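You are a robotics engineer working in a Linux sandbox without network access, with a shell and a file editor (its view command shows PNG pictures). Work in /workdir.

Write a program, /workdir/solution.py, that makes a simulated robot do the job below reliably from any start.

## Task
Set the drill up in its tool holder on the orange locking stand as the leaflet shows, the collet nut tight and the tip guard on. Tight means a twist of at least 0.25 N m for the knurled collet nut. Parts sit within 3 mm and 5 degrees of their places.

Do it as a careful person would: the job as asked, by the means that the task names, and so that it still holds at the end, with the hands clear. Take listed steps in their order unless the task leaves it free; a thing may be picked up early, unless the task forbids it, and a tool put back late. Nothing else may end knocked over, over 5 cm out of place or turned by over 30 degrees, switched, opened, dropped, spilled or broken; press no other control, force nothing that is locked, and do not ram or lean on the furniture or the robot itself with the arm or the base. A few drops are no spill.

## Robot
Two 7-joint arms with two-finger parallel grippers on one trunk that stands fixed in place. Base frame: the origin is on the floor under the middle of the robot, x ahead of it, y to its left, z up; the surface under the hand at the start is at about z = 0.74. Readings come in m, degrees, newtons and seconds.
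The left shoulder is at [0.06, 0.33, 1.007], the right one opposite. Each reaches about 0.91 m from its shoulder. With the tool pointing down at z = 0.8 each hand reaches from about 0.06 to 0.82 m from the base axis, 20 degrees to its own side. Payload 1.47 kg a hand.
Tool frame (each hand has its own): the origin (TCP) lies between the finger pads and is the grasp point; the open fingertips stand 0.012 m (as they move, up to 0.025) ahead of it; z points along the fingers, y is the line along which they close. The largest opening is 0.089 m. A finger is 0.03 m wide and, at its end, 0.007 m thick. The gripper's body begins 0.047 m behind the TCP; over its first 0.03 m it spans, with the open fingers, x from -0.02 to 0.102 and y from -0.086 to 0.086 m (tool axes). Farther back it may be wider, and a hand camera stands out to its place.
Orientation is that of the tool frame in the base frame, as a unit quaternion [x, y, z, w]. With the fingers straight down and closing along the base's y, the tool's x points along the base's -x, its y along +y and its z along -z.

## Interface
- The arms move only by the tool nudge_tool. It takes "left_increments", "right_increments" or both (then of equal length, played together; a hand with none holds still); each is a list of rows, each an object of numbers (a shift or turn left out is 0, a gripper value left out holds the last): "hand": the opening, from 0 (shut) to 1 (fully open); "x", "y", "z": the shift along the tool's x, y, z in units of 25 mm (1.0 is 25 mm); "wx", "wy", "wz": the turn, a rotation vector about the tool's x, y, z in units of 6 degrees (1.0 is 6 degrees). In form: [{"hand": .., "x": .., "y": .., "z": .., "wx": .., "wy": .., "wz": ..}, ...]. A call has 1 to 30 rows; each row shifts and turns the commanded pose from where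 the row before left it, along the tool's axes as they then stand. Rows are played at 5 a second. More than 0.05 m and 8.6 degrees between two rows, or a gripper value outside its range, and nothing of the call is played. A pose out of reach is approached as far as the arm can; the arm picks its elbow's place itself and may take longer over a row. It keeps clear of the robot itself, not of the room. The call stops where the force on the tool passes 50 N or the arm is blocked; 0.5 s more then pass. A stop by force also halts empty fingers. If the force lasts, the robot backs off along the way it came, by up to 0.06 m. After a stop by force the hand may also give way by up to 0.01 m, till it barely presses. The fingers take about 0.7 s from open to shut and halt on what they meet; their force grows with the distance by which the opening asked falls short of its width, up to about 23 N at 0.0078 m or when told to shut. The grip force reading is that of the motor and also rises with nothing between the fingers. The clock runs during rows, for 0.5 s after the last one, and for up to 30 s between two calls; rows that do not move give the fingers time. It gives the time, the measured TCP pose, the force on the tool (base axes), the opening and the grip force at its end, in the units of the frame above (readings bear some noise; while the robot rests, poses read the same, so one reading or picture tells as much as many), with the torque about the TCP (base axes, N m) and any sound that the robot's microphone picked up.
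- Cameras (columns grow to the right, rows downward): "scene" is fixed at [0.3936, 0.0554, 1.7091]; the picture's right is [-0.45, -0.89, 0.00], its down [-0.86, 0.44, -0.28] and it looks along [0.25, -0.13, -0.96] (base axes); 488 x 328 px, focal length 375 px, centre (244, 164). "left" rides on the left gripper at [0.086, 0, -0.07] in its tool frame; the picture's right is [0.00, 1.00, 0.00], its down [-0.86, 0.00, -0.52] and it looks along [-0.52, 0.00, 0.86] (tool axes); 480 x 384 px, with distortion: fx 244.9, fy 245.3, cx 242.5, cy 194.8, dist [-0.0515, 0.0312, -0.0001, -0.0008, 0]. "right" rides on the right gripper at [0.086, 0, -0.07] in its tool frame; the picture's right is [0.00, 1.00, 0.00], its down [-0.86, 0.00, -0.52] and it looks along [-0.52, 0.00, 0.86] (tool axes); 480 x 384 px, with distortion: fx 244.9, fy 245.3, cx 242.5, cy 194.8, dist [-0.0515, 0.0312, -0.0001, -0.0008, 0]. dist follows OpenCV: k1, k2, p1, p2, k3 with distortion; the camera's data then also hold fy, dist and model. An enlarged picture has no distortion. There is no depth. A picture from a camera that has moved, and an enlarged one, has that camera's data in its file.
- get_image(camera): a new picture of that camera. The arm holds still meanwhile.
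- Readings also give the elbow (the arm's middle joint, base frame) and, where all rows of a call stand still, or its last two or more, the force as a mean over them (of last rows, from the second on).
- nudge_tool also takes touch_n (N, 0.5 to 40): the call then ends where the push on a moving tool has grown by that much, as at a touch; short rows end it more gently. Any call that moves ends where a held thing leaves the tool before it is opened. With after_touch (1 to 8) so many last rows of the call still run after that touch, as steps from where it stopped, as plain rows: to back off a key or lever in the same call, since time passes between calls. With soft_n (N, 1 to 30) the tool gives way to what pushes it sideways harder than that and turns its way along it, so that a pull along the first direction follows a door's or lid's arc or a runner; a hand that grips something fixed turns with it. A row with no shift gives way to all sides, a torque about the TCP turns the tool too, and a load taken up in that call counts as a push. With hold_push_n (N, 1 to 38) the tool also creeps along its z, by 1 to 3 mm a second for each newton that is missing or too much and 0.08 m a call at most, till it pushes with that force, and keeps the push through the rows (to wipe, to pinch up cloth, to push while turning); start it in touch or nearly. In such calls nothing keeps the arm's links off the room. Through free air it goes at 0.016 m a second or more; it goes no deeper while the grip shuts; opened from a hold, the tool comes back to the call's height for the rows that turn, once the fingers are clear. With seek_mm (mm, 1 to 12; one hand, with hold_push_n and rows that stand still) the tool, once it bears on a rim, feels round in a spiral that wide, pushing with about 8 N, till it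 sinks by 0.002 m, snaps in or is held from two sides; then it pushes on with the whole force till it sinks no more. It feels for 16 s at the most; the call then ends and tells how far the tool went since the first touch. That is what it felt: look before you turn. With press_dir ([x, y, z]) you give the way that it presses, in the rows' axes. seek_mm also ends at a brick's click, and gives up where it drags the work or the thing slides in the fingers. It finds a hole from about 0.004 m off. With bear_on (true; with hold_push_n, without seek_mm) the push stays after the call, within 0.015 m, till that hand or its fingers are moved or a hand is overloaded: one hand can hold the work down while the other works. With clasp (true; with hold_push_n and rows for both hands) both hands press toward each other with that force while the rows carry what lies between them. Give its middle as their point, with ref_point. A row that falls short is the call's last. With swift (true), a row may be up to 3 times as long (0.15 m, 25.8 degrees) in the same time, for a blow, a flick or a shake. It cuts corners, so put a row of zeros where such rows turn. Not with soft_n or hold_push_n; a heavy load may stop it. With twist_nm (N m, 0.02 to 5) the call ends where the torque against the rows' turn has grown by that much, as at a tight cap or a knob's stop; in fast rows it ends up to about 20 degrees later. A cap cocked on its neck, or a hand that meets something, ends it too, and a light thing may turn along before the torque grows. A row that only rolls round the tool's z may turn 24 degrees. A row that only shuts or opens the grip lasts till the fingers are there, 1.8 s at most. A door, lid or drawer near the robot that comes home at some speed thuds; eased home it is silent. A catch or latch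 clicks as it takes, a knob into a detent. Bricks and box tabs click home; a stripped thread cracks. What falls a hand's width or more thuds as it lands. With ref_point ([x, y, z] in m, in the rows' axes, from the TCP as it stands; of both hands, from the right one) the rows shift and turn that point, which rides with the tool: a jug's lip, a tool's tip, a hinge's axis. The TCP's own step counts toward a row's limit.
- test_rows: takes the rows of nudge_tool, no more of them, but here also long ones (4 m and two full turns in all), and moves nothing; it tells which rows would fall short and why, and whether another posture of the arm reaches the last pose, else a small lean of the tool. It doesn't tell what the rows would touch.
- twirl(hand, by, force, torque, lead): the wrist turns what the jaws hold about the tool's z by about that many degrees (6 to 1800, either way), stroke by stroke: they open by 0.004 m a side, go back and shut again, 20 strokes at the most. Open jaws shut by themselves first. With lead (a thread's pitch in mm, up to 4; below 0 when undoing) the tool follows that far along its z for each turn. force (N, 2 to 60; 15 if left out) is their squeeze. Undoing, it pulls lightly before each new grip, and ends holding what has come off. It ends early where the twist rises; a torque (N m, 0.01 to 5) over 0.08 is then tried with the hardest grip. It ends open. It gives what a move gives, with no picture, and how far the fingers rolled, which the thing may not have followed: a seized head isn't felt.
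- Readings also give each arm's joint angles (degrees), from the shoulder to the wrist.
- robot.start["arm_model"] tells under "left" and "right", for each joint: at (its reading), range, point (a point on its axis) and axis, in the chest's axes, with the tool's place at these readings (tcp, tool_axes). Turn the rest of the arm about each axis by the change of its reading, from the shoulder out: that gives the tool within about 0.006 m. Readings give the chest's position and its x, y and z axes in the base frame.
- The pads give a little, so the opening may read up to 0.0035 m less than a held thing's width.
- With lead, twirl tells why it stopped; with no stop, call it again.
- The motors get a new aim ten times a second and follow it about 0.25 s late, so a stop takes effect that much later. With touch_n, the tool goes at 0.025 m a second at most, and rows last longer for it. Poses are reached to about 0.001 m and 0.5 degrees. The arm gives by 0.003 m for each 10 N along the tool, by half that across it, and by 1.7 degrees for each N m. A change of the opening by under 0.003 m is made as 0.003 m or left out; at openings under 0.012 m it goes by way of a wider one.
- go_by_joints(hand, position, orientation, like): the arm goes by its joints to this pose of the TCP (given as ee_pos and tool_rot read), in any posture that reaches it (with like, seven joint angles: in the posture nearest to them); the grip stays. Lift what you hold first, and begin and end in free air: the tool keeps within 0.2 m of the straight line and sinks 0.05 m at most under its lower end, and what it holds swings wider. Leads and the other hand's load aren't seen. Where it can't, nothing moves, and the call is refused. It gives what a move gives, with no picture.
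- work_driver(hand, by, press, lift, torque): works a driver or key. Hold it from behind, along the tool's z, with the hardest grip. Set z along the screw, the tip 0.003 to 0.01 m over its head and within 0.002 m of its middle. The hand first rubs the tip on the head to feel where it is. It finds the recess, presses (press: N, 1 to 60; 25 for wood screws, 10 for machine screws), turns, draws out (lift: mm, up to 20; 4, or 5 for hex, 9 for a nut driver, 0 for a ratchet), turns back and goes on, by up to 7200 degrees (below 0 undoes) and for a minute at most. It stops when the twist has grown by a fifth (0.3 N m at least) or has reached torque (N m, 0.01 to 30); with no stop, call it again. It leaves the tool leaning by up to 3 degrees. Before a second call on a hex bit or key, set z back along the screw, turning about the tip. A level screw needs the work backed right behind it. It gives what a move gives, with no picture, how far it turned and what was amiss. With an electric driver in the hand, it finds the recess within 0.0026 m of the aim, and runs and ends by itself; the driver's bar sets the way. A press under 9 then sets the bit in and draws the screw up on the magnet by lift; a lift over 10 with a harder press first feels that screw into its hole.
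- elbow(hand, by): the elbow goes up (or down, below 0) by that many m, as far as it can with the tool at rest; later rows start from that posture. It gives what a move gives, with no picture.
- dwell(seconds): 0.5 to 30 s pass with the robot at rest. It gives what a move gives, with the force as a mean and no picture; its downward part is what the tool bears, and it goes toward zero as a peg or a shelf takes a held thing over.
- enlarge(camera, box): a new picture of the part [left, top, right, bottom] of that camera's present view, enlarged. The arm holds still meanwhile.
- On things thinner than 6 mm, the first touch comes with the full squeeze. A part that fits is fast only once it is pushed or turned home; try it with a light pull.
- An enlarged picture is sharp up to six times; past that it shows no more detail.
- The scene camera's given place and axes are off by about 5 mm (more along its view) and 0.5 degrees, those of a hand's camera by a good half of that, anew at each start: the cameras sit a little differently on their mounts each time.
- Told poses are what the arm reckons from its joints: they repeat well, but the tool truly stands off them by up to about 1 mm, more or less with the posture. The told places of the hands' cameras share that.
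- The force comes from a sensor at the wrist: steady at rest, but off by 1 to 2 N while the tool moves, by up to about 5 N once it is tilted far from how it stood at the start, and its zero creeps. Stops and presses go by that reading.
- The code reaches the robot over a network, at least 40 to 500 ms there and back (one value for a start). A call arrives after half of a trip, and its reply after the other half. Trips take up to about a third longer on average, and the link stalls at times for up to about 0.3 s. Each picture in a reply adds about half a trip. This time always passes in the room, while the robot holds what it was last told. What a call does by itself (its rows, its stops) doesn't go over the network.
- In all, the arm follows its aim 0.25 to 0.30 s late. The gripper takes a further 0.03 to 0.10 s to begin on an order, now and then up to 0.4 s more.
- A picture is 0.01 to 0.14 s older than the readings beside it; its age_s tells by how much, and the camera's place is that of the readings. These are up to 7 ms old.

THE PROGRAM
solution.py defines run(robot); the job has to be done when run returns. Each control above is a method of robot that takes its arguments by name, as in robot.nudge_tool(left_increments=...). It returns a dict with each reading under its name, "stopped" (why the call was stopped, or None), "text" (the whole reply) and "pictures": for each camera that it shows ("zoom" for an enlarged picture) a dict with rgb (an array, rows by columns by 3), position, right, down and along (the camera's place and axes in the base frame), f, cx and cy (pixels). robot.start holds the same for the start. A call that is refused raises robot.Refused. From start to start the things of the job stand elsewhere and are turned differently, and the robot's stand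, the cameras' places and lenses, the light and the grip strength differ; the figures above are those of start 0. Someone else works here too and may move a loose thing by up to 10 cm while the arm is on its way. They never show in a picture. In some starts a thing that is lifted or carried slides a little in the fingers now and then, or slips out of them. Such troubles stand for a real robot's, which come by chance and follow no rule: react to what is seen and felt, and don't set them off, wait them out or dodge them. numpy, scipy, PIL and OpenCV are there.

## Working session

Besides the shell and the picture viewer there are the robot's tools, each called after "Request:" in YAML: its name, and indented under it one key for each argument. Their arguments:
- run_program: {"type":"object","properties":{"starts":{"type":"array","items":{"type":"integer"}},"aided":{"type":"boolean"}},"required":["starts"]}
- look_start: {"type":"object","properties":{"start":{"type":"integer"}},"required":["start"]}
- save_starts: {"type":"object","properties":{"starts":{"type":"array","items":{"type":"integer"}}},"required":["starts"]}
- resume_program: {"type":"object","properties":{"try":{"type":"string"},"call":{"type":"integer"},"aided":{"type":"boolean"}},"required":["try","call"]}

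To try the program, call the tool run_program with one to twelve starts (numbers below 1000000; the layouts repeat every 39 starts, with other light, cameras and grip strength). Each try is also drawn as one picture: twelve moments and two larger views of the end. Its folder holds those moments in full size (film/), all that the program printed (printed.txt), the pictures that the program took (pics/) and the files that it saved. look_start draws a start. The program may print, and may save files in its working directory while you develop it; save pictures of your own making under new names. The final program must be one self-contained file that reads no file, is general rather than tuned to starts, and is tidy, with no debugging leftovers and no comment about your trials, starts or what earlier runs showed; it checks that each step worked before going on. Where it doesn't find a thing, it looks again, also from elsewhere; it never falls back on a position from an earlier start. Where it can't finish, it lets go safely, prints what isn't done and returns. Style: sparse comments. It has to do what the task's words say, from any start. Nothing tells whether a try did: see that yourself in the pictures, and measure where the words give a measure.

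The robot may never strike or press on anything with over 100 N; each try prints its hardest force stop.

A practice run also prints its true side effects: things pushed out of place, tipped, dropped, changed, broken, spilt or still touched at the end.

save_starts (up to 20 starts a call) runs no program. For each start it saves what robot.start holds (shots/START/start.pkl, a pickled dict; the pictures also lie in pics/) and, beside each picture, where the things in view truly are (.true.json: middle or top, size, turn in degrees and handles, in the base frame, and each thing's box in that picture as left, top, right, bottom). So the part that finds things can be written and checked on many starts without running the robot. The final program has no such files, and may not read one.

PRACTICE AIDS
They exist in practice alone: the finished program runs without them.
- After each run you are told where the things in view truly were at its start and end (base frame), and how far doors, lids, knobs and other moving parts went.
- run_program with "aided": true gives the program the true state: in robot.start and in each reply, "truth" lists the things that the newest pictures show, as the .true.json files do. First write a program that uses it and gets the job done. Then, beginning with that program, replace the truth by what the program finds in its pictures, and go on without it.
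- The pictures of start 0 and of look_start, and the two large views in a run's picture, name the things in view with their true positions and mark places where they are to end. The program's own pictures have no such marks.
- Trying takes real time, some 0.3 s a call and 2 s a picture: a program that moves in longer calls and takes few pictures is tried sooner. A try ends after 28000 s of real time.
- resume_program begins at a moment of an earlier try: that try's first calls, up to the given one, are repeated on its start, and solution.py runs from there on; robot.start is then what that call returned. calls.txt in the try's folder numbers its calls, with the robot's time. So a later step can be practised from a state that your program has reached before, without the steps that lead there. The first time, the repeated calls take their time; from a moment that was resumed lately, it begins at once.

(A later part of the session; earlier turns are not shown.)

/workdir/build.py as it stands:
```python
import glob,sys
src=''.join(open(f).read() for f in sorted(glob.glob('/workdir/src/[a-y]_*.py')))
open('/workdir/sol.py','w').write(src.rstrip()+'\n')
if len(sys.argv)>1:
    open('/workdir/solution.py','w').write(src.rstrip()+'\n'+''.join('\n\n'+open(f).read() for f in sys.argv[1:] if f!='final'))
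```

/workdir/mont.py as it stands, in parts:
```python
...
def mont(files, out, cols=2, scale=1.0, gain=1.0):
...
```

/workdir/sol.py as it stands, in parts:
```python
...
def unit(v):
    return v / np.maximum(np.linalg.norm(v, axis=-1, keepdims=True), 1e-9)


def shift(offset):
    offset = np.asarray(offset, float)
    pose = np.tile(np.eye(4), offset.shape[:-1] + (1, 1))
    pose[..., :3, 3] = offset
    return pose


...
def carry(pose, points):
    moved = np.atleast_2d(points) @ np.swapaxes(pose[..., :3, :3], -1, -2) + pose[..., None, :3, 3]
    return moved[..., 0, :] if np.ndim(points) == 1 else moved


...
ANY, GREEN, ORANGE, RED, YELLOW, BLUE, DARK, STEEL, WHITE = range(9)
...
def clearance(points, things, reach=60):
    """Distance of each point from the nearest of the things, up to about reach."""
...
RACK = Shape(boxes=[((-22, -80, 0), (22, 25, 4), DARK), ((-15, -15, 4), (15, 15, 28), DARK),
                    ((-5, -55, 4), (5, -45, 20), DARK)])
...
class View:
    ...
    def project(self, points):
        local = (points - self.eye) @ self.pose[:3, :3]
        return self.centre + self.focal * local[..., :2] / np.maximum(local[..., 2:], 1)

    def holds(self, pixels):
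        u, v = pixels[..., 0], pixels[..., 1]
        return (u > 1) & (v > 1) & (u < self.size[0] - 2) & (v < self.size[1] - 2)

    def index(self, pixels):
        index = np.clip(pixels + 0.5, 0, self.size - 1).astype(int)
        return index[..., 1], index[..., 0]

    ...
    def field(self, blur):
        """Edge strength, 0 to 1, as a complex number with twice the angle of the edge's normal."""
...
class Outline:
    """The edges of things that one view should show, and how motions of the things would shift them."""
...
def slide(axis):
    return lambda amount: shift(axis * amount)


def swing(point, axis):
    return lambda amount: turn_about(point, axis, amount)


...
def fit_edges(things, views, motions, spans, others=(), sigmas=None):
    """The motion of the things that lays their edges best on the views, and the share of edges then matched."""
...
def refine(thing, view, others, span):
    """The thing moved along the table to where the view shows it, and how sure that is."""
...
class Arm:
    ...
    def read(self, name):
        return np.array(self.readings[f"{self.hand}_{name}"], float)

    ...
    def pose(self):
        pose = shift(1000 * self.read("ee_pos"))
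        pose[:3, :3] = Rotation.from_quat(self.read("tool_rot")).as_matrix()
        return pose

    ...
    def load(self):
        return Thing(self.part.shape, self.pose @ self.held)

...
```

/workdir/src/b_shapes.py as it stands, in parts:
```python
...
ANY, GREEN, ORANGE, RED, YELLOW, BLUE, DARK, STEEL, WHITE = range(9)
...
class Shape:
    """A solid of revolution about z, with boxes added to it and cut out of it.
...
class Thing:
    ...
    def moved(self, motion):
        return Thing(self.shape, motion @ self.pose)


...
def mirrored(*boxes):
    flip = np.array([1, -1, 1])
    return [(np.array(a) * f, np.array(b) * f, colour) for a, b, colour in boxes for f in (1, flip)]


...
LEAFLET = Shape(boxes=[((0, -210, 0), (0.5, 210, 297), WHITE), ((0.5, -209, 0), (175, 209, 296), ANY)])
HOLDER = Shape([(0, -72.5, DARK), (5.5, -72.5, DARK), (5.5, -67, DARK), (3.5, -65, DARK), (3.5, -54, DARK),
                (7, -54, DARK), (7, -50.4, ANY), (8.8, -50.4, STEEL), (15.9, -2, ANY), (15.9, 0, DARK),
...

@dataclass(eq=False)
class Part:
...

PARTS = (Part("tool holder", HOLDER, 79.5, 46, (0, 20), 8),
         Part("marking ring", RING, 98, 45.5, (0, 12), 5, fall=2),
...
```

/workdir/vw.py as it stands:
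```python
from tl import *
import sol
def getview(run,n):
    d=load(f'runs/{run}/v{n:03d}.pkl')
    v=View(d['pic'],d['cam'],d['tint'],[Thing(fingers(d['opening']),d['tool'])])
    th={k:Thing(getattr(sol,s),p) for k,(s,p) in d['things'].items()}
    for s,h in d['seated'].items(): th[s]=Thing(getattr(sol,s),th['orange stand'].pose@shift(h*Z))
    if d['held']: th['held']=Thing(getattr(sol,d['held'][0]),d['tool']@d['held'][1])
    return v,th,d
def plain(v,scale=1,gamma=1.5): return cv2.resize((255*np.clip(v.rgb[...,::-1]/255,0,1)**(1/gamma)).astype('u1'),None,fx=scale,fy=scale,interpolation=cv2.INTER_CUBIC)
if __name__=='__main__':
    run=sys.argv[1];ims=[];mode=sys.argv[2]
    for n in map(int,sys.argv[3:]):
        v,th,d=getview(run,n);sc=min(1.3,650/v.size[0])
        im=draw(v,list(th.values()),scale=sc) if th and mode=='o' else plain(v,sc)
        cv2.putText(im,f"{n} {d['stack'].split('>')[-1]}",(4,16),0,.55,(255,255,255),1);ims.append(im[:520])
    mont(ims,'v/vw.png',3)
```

View /workdir/v/a.png

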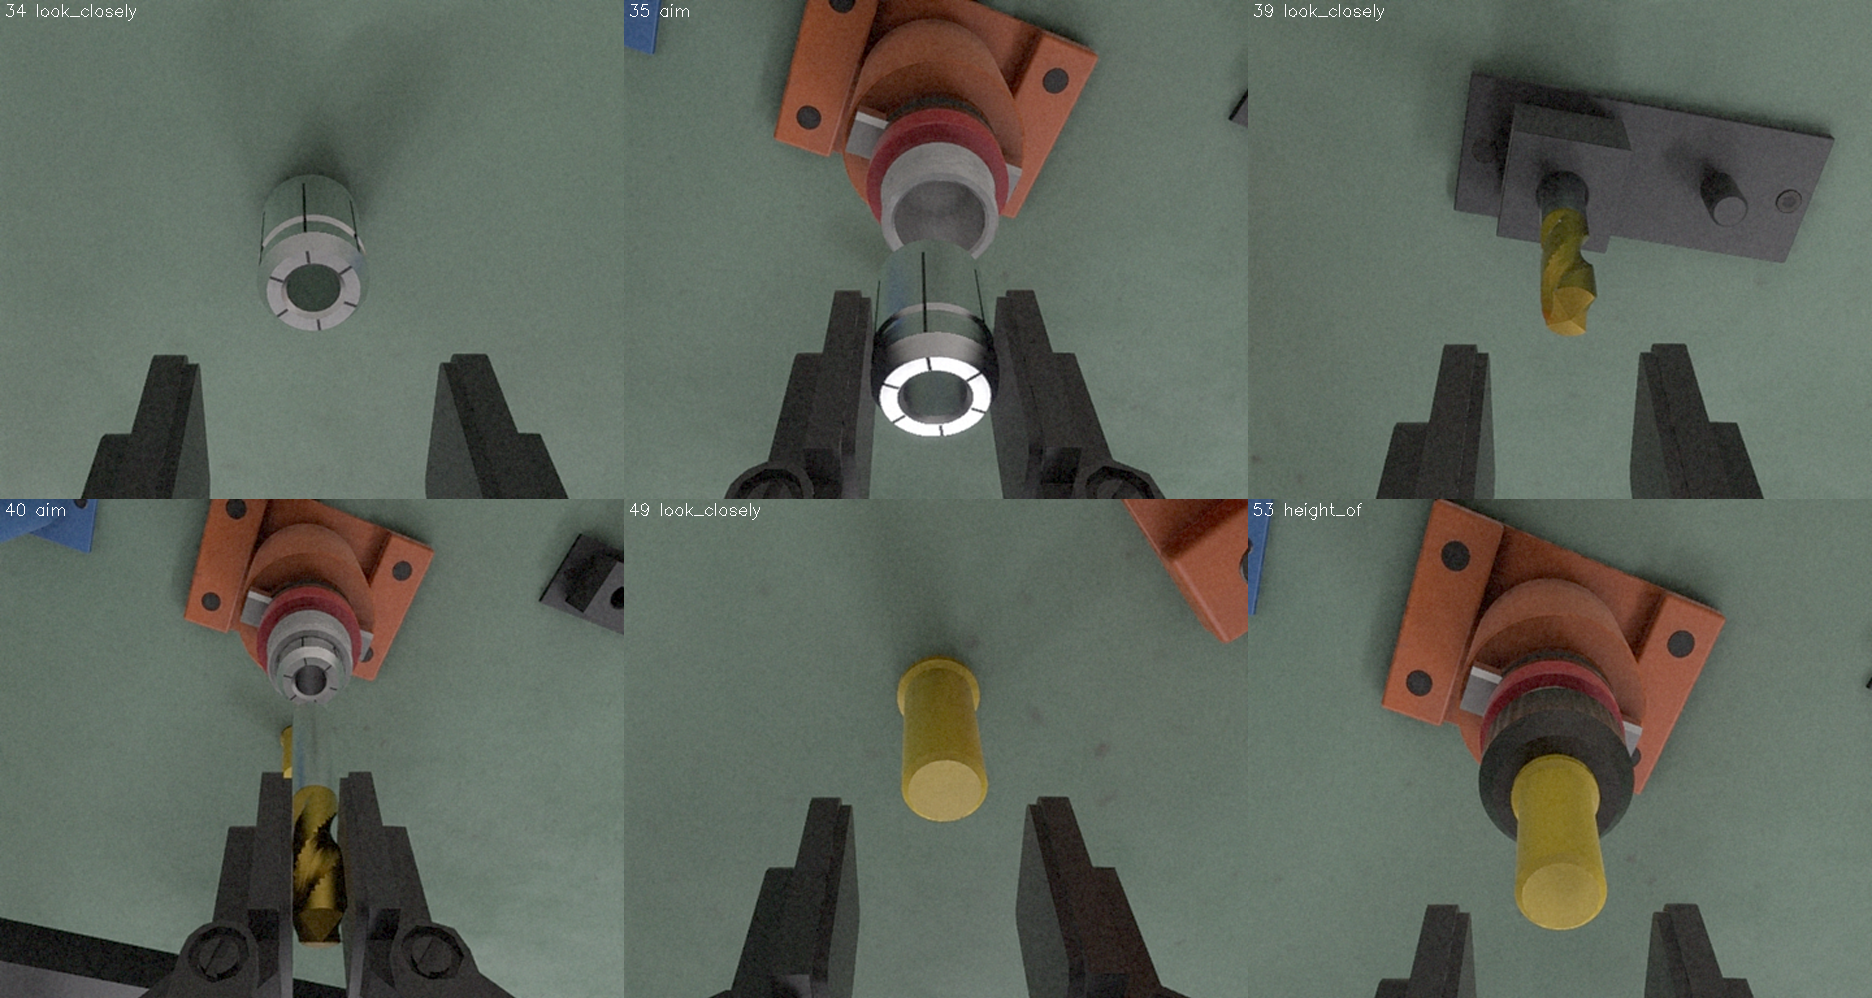

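```bash
cd /workdir && export OMP_NUM_THREADS=1 OPENBLAS_NUM_THREADS=1 && python3 - <<'E'
import json,glob
t=json.load(open(glob.glob('shots/8/pics/*scene*.true.json')[0]))
for x in t['things']: print(x)
print({k:v for k,v in t.items() if k!='things'})
E
cat > crop.py <<'E'
from vw import *
def crop(run,n,name,zoom=None,over=True,marg=6,th=None):
    v,T,d=getview(run,n);t=th or T[name]
    px=v.project(carry(t.pose,t.shape.corners));lo=np.maximum(px.min(0)-marg,0).astype(int);hi=np.minimum(px.max(0)+marg,v.size).astype(int)
    z=zoom or 620/max(hi-lo)
    im=plain(v,1)[lo[1]:hi[1],lo[0]:hi[0]];im=cv2.resize(im,None,fx=z,fy=z,interpolation=cv2.INTER_CUBIC)
    if over:
        o=Outline([t],v,[],[slide(X)])
        for u,w in (o.pixels-lo+.5)*z-.5: cv2.circle(im,(int(round(u)),int(round(w))),1,(0,0,255),-1)
    return im
E
python3 - <<'E'
from crop import *
R='011_start8';ims=[]
for n,k in ((34,'collet'),(49,'tip guard'),(43,'collet nut'),(39,'drill'),(5,'tool holder'),(9,'marking ring')):
    v,T,d=getview(R,n);t,q=refine(T[k],v,[],7);print(k,q,t.middle)
    ims.append(crop(R,n,k,th=t))
mont(ims,'v/a.png',3)
E
```

```text
{'name': 'tool holder', 'centre': [0.459, -0.121, 0.762], 'size': [0.043, 0.046, 0.125], 'yaw': 89.0, 'tilt': 90, 'foot_top_z': [0.74, 0.783], 'box': [263, 175, 302, 216]}
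{'name': 'marking ring', 'centre': [0.371, -0.07, 0.746], 'size': [0.046, 0.046, 0.012], 'yaw': -68.0, 'tilt': 0, 'foot_top_z': [0.74, 0.752], 'box': [288, 224, 307, 241]}
{'name': 'collet', 'centre': [0.447, 0.166, 0.76], 'size': [0.026, 0.026, 0.04], 'yaw': -62.0, 'tilt': 0, 'foot_top_z': [0.74, 0.78], 'box': [204, 279, 216, 291]}
{'name': 'drill bit', 'centre': [0.69, -0.275, 0.786], 'size': [0.012, 0.012, 0.085], 'yaw': 180.0, 'tilt': 0, 'foot_top_z': [0.744, 0.829], 'box': [255, 82, 260, 95]}
{'name': 'tip guard', 'centre': [0.518, -0.134, 0.764], 'size': [0.023, 0.023, 0.048], 'yaw': 162.0, 'tilt': 0, 'foot_top_z': [0.74, 0.788], 'box': [265, 169, 275, 181]}
{'name': 'knurled collet nut', 'centre': [0.753, -0.086, 0.753], 'size': [0.043, 0.043, 0.026], 'yaw': 94.0, 'tilt': 0, 'foot_top_z': [0.74, 0.766], 'box': [183, 122, 200, 139]}
{'time_s': 0.0}
collet 0.5022827159554717 [447.05 165.03 760.  ]
tip guard 0.5679290727619352 [ 516.95 -134.8   764.  ]
collet nut 0.5676070023626631 [752.07 -87.17 753.  ]
drill 0.47305734685889334 [ 689.3  -276.03  786.5 ]
tool holder 0.5482229173444506 [ 458.37 -122.76  761.5 ]
marking ring 0.705265543799299 [370.31 -70.53 746.  ]
```

View /workdir/v/a.png

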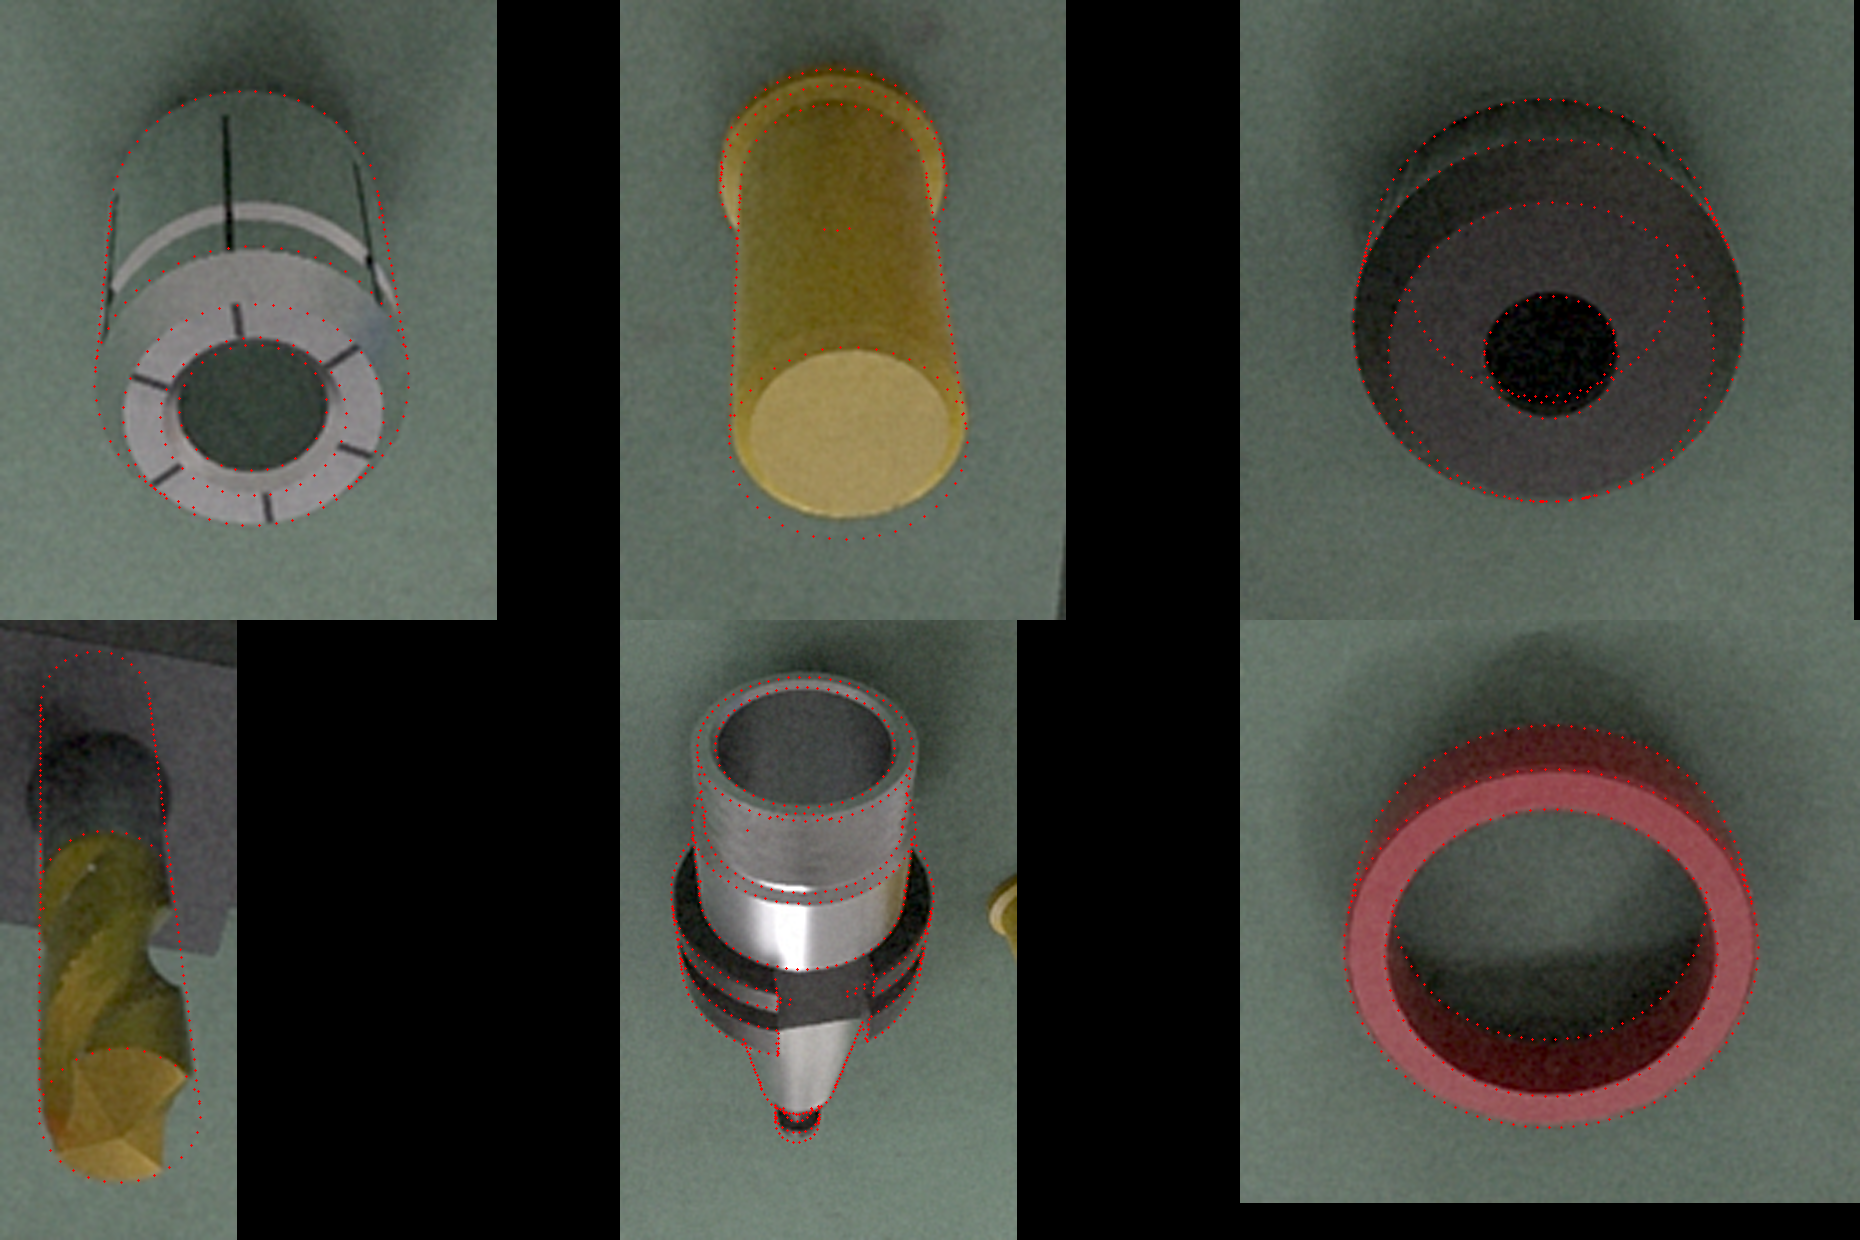

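```bash
cd /workdir && export OMP_NUM_THREADS=1 OPENBLAS_NUM_THREADS=1 && cat > rims.py <<'E'
from vw import *
def rimmap(v,t,others=(),pad=3,px=12):
    sh=t.shape;rs=np.arange(2,sh.high[0]+pad,.2);zs=np.arange(max(sh.low[2],-20)-pad,sh.high[2]+pad,.2)
    ph=np.radians(np.arange(0,360,4));ring=np.c_[np.cos(ph),np.sin(ph),0*ph];tan=np.cross(Z,ring)
    F=v.field(1.2);out=np.zeros((len(zs),len(rs)));W=out.copy()
    for i,z in enumerate(zs):
        P=rs[:,None,None]*ring+z*Z;Pw=carry(t.pose,P.reshape(-1,3));a=v.project(Pw);b=v.project(Pw+.1*np.tile(tan,(len(rs),1))@t.pose[:3,:3].T)
        n=unit(b-a)@[[0,1],[-1,0]];r=(F[v.index(a)]*(n@[1,-1j])**2).real
        e=unit(v.eye-Pw);vis=v.holds(a)&v.colours[v.index(a)][:,ANY]
        for s in (1.5,3,5,8,12,18,26): vis&=clearance(Pw+s*e,[t,*others],3)>-1.3
        out[i]=(r*vis).reshape(len(rs),-1).sum(1);W[i]=vis.reshape(len(rs),-1).sum(1)
    return rs,zs,out,W
def show(rs,zs,M,sh,px=9):
    im=cv2.resize(np.clip(M[::-1]*300,0,255).astype('u1'),None,fx=px*.2,fy=px*.2,interpolation=cv2.INTER_LINEAR);im=cv2.cvtColor(im,8)
    f=lambda r,z:(int((r-rs[0]+.1)*px),int((zs[-1]-z+.1)*px))
    cv2.polylines(im,[np.array([f(r,z) for r,z,_ in sh.profile])],True,(0,0,255))
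    mx=(ndimage.maximum_filter(M,9)==M)&(M>.33)
    pk=[(round(rs[j],1),round(zs[i],1),round(M[i,j],2)) for i,j in zip(*np.nonzero(mx))]
    return im,pk
E
python3 - <<'E'
from rims import *
R='011_start8';ims=[]
for n,k in ((34,'collet'),(49,'tip guard'),(43,'collet nut'),(39,'drill'),(5,'tool holder'),(9,'marking ring')):
    v,T,d=getview(R,n);t,q=refine(T[k],v,[],7)
    rs,zs,M,W=rimmap(v,t);im,pk=show(rs,zs,M/(W+8),t.shape);ims.append(im);print(k,[tuple(map(float,p)) for p in pk])
mont(ims,'v/a.png',6)
E
```

```text
collet [(11.0, -2.4, 0.36), (12.0, 0.2, 0.48), (5.0, 0.6, 0.37), (13.0, 3.2, 0.44), (11.2, 22.4, 0.5), (11.8, 24.0, 0.45), (11.2, 26.4, 0.52), (13.0, 26.8, 0.43), (11.2, 32.0, 0.56), (8.0, 35.4, 0.58), (13.0, 35.8, 0.47), (6.4, 37.8, 0.67), (7.2, 39.8, 0.38), (10.6, 39.8, 0.5)]
tip guard [(11.2, 0.0, 0.44), (9.2, 1.8, 0.47), (11.6, 2.0, 0.46), (9.6, 3.4, 0.33), (2.0, 36.6, 0.45), (4.2, 40.0, 0.42), (5.8, 42.4, 0.54), (6.8, 44.0, 0.56), (9.6, 45.0, 0.53), (7.6, 45.4, 0.63), (8.4, 46.8, 0.59)]
collet nut [(21.0, -3.0, 0.36), (21.4, -0.8, 0.36), (21.6, 0.6, 0.35), (12.6, 13.0, 0.39), (11.2, 16.2, 0.44), (21.4, 18.2, 0.66), (9.6, 19.2, 0.45), (9.0, 20.8, 0.46), (7.0, 25.2, 0.75), (17.0, 25.6, 0.36)]
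drill [(4.2, 17.6, 0.41), (7.2, 24.8, 0.51), (4.2, 41.6, 0.41), (6.0, 45.6, 0.43), (4.0, 78.0, 0.49), (6.0, 81.4, 0.39)]
tool holder [(13.8, -4.8, 0.44), (15.0, -2.8, 0.43), (22.4, -1.2, 0.38), (16.0, -1.0, 0.43), (22.8, 0.2, 0.38), (17.0, 0.6, 0.42), (23.0, 8.8, 0.44), (22.2, 12.2, 0.36), (22.6, 13.4, 0.38), (23.2, 14.8, 0.36), (17.2, 17.8, 0.61), (22.6, 18.6, 0.47), (18.0, 19.6, 0.64), (15.8, 33.8, 0.49), (13.0, 52.4, 0.66), (14.0, 53.6, 0.52), (16.0, 53.6, 0.47)]
marking ring [(22.6, -0.8, 0.44), (18.6, -0.2, 0.39), (15.8, 5.4, 0.33), (25.4, 7.2, 0.33), (20.2, 8.2, 0.6), (18.2, 11.8, 0.78), (22.4, 12.0, 0.7)]
```

View /workdir/v/a.png

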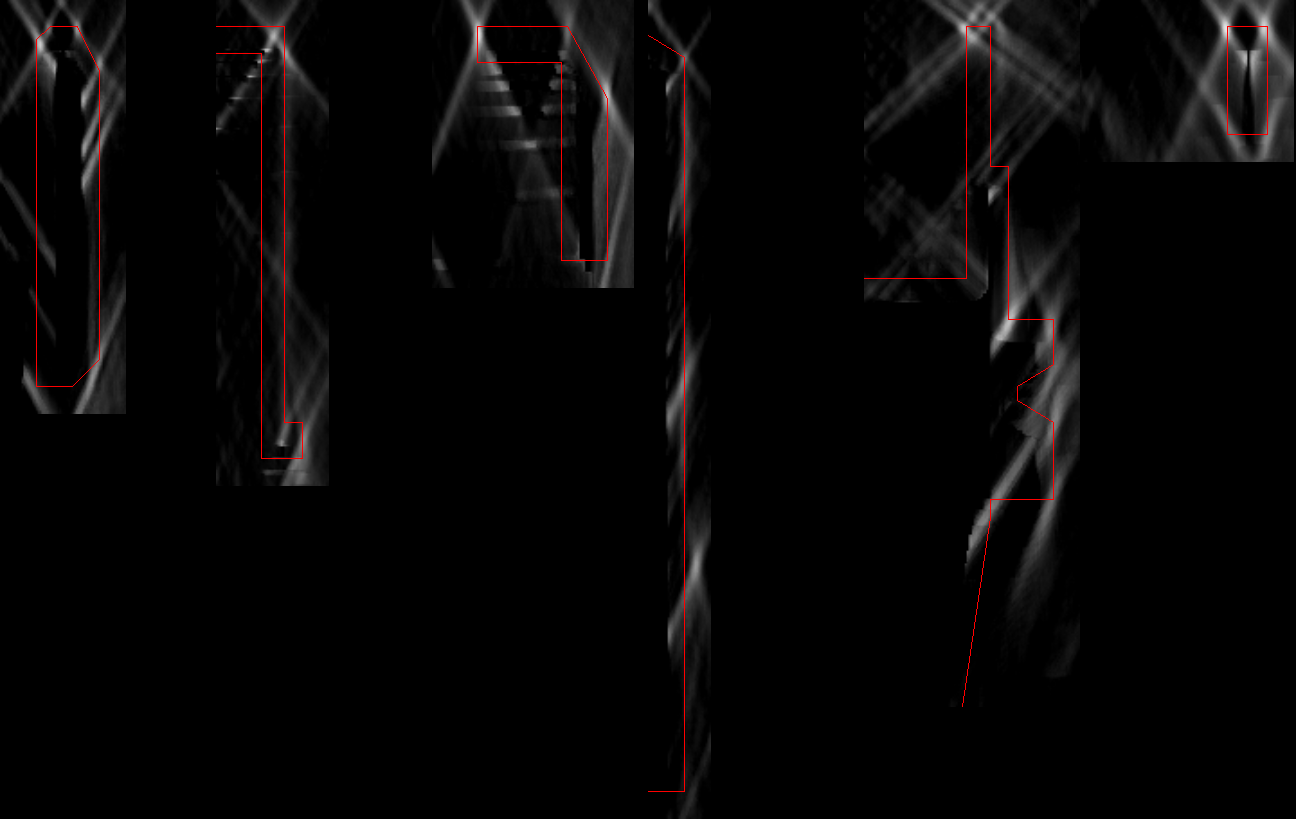

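```bash
cd /workdir && export OMP_NUM_THREADS=1 OPENBLAS_NUM_THREADS=1 && python3 - <<'E'
s=open('src/b_shapes.py').read()
a=s.index('HOLDER = Shape(');b=s.index('@dataclass(eq=False)')
s=s[:a]+'''HOLDER = Shape([(0, -71, DARK), (5.5, -71, DARK), (5.5, -66, DARK), (3.5, -64, DARK), (3.5, -53, DARK),
                (7, -53, DARK), (7, -48.4, ANY), (8.8, -48.4, STEEL), (15.9, 0, DARK), (23, 0, DARK),
                (23, 9, DARK), (19, 11, DARK), (19, 13, DARK), (23, 15, DARK), (23, 20, DARK),
                (18, 20, STEEL), (18, 37, STEEL), (16, 37, STEEL), (16, 54, STEEL), (14.2, 54, ANY),
                (13.1, 52.8, ANY), (13.1, 26, ANY), (0, 26, ANY)],
               cuts=mirrored(((-8, 18, -1), (8, 30, 21), ANY)),
               marks=[[(x, 18 * s, z), (x, 21.5 * s, z), (x, 21.5 * s, end)]
                      for x in (-8, 8) for s in (-1, 1) for z, end in ((0, 9), (20, 15))])
RING = Shape([(18.3, 0, RED), (22.6, 0, RED), (22.6, 12, RED), (18.3, 12, RED)])
COLLET = Shape([(6, 0, STEEL), (11.5, 0, ANY), (13, 3, ANY), (13, 27, STEEL), (11.5, 27, ANY), (11.5, 30, ANY),
                (13, 30, ANY), (13, 35.7, STEEL), (10.6, 40, STEEL), (7.3, 40, ANY), (6.1, 38.5, ANY)])
DRILL = Shape([(0, 0, ANY), (6, 0, ANY), (6, 45.5, YELLOW), (6, 81.5, YELLOW), (0, 85, ANY)])
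NUT = Shape([(16.3, 0, DARK), (21.4, 0, DARK), (21.4, 18.5, DARK), (17, 26, DARK), (7, 26, DARK), (7, 22, DARK),
             (16.3, 22, DARK)])
GUARD = Shape([(7, 0, YELLOW), (11.5, 0, YELLOW), (11.5, 3, YELLOW), (9.5, 3, YELLOW), (9.5, 46.2, YELLOW),
               (8.4, 48, ANY), (0, 48, ANY), (0, 45, ANY), (7, 45, ANY)])


'''+s[b:]
s=s.replace('HOLDER, 79.5','HOLDER, 78')
open('src/b_shapes.py','w').write(s)
E
python3 build.py; python3 - <<'E'
from rims import *
R='011_start8';ims=[]
SEAT={'HOLDER':78,'RING':98,'COLLET':104,'DRILL':104,'NUT':122,'GUARD':148}
for n,names in ((6,[]),(8,['HOLDER']),(13,['HOLDER','RING']),(38,['HOLDER','RING','COLLET']),(42,['HOLDER','RING','COLLET','DRILL']),(48,['HOLDER','RING','COLLET','DRILL','NUT']),(53,list(SEAT))):
    v,T,d=getview(R,n);st=T['orange stand']
    th=[Thing(getattr(sol,k),st.pose@shift(SEAT[k]*Z)) for k in names]
    M,q=fit_edges([st],[v],[slide(X),slide(Y),swing(st.middle,Z)],[4,4,0],th+([T['held']] if 'held' in T else []));st=st.moved(M);th=[t.moved(M) for t in th]
    print(n,'stand',st.pose[:3,3],round(q,2),'eye',v.eye)
    for k,t in zip(names,th):
        o=[st]+[u for u in th if u is not t]
        M,q=fit_edges([t],[v],[slide(Z)],[8],o);M2,q2=fit_edges([t],[v],[slide(X),slide(Y),slide(Z)],[2,2,4],o);print('   ',k,M[2,3].round(1),round(q,2),M2[:3,3].round(1),round(q2,2))
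    if n in (6,8,13):
        for t in [st]+th[:1]:
            rs,zs,M,W=rimmap(v,t,[u for u in [st]+th if u is not t]);im,pk=show(rs,zs,M/(W+8),t.shape);ims.append(im);print([tuple(map(float,p)) for p in pk if p[2]>.4])
mont(ims,'v/a.png',6)
E
```

```text
6 stand [ 629.63 -100.64  740.  ] 0.59 eye [ 616.89 -146.28 1046.98]
[(34.0, -1.8, 0.56), (34.0, -0.2, 0.57), (34.0, 1.6, 0.56), (34.2, 4.6, 0.58), (34.2, 8.2, 0.57), (34.4, 10.2, 0.56), (34.2, 12.0, 0.56), (34.4, 14.6, 0.55), (34.6, 17.4, 0.53), (34.4, 18.8, 0.53), (34.4, 21.8, 0.51), (34.6, 24.0, 0.49), (34.8, 26.0, 0.47), (34.6, 28.4, 0.46), (34.8, 30.2, 0.45), (34.6, 33.2, 0.45), (32.6, 72.8, 0.42), (32.6, 74.0, 0.42)]
8 stand [ 629.48 -100.98  740.  ] 0.56 eye [ 607.56 -204.93  961.01]
    HOLDER -0.8 0.57 [ 0.2  0.3 -1.2] 0.58
[(34.0, 4.0, 0.42), (34.2, 11.2, 0.41), (32.6, 77.4, 0.55)]
[(22.6, 18.0, 0.43), (18.2, 19.8, 0.59), (16.0, 33.0, 0.56), (17.4, 34.6, 0.44), (18.2, 36.2, 0.43), (13.0, 52.0, 0.6), (16.0, 53.2, 0.58)]
13 stand [ 628.51 -101.44  740.  ] 0.5 eye [705.44 -70.97 994.69]
    HOLDER -1.9 0.46 [ 0.7 -0.2 -0.9] 0.54
    RING -2.2 0.43 [ 1.2 -0.1  0.3] 0.52
[(33.8, 3.0, 0.44), (34.0, 5.2, 0.45), (34.2, 7.0, 0.44)]
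[(16.2, 30.2, 0.53), (17.4, 32.8, 0.43), (13.6, 51.0, 0.51), (16.6, 52.2, 0.42), (15.0, 54.0, 0.42)]
38 stand [ 628.   -101.32  740.  ] 0.51 eye [ 705.68  -70.36 1027.33]
    HOLDER -2.0 0.47 [ 0.8 -0.1 -0.1] 0.51
    RING -2.1 0.44 [ 1.2 -0.   1. ] 0.52
    COLLET -1.6 0.57 [ 0.8 -0.2 -0.2] 0.63
42 stand [ 627.9 -101.2  740. ] 0.54 eye [ 703.3   -71.4  1043.96]
    HOLDER -1.8 0.46 [ 0.6 -0.2 -0.4] 0.5
    RING -0.6 0.47 [ 1.  -0.2  1.7] 0.51
    COLLET -1.7 0.45 [ 0.5 -0.5 -1.1] 0.48
    DRILL -1.8 0.43 [ 0.3 -0.2 -1.5] 0.44
48 stand [ 628.15 -101.82  740.  ] 0.57 eye [ 700.47  -57.96 1017.91]
    HOLDER -4.4 0.42 [-1.  -0.1 -6.9] 0.43
    RING -3.5 0.59 [1.4 1.1 1.5] 0.64
    COLLET 1.8 0.39 [-0.1 -1.5  2. ] 0.53
    DRILL -1.8 0.41 [ 0.7  0.3 -0.9] 0.4
    NUT -2.4 0.58 [ 1.1  0.5 -0.6] 0.59
53 stand [ 627.9  -101.33  740.  ] 0.57 eye [ 700.68  -69.37 1047.35]
    HOLDER -1.7 0.45 [-1.  -0.8  0.1] 0.54
    RING -4.0 0.6 [1.2 0.5 0.7] 0.63
    COLLET 0.0 0.0 [0. 0. 0.] 0.0
    DRILL 0.0 0.0 [0. 0. 0.] 0.0
    NUT -2.9 0.51 [ 1.   0.1 -0.6] 0.53
    GUARD -3.0 0.61 [ 1.5  0.7 -0.7] 0.63
```

View /workdir/v/a.png

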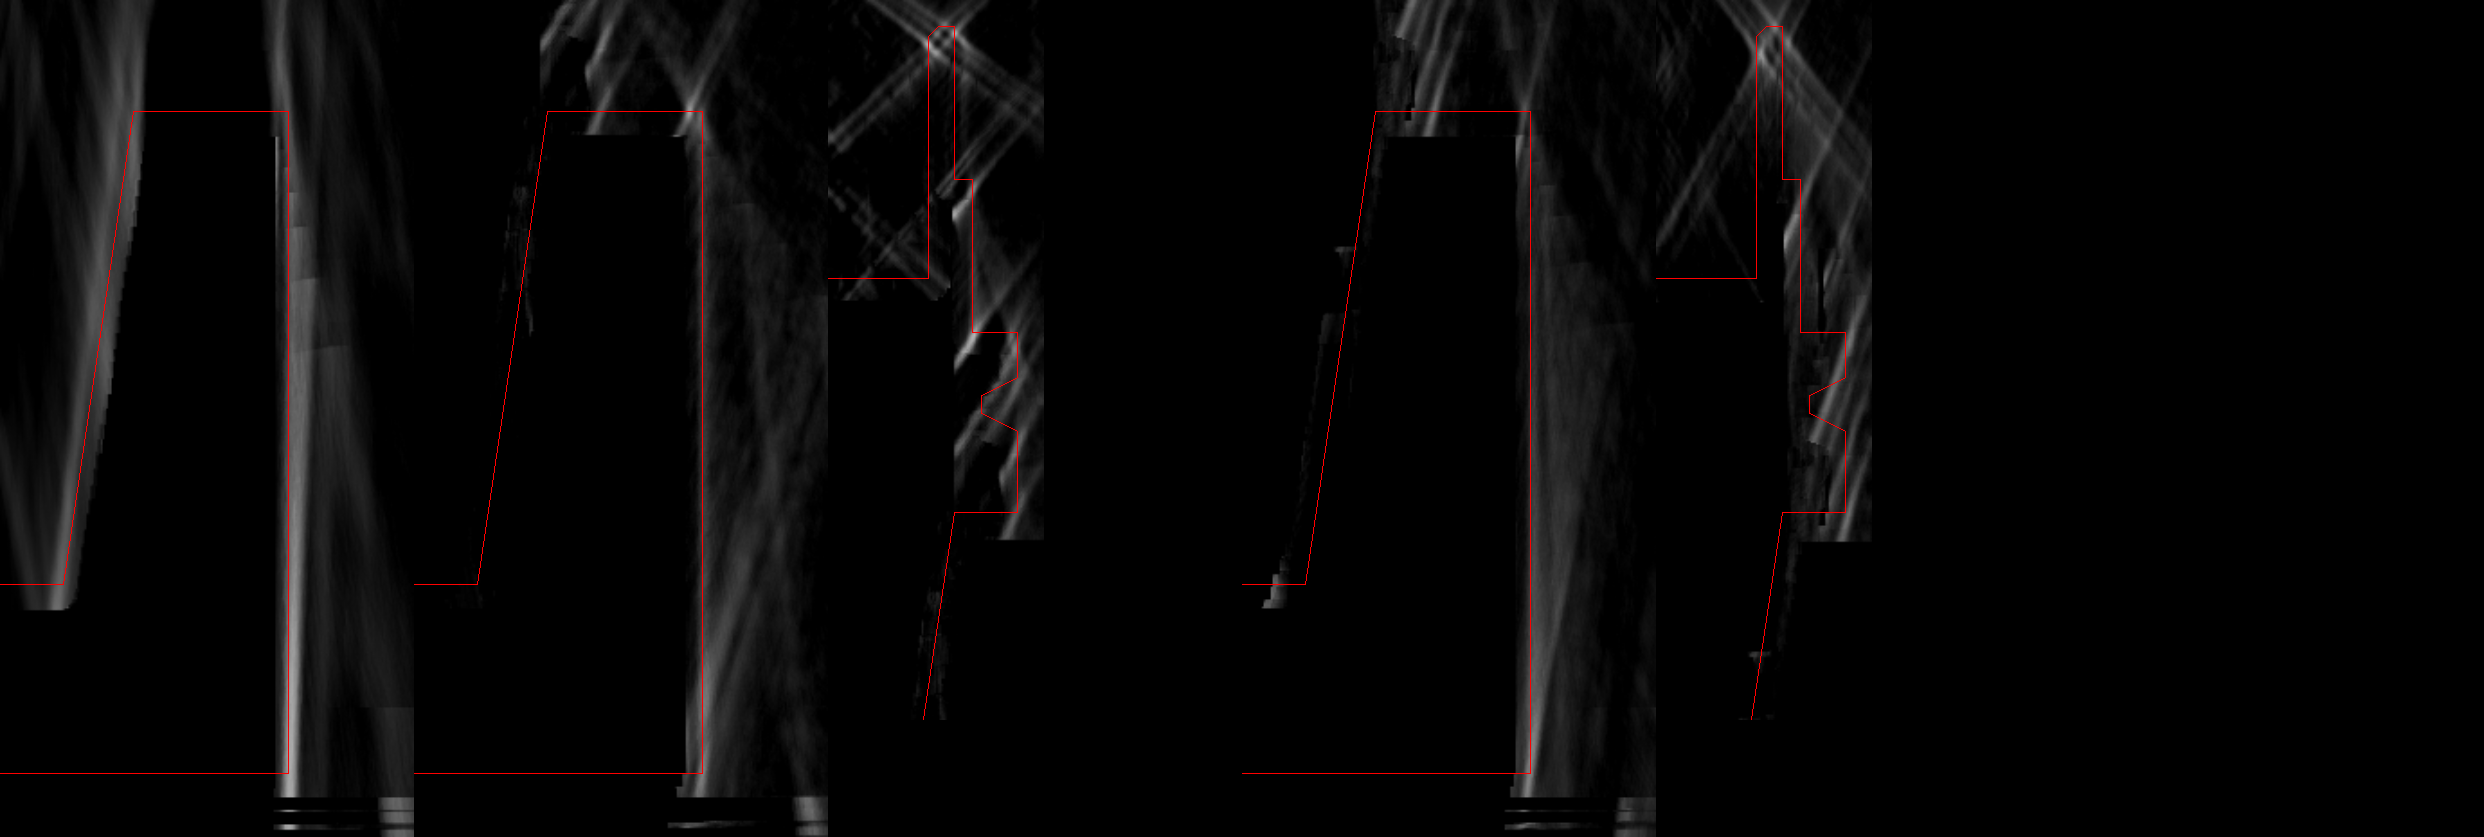

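```bash
cd /workdir && export OMP_NUM_THREADS=1 OPENBLAS_NUM_THREADS=1 && python3 - <<'E'
from crop import *
R='011_start8'
v,T,d=getview(R,39);t,q=refine(T['drill'],v,[],7)
r=Thing(RACK,shift(t.pose[:3,3]-4*Z))
a=crop(R,39,'',th=r,zoom=2.6)
px=v.project(carry(r.pose,r.shape.corners));print(np.maximum(px.min(0)-6,0).astype(int))
v,T,d=getview(R,8)
st=T['orange stand'];M,q=fit_edges([st],[v],[slide(X),slide(Y),swing(st.middle,Z)],[4,4,0]);
b=crop(R,8,'',th=st.moved(M),zoom=2.4)
mont([a,b],'v/a.png',2)
E
```

```text
[158  46]
```

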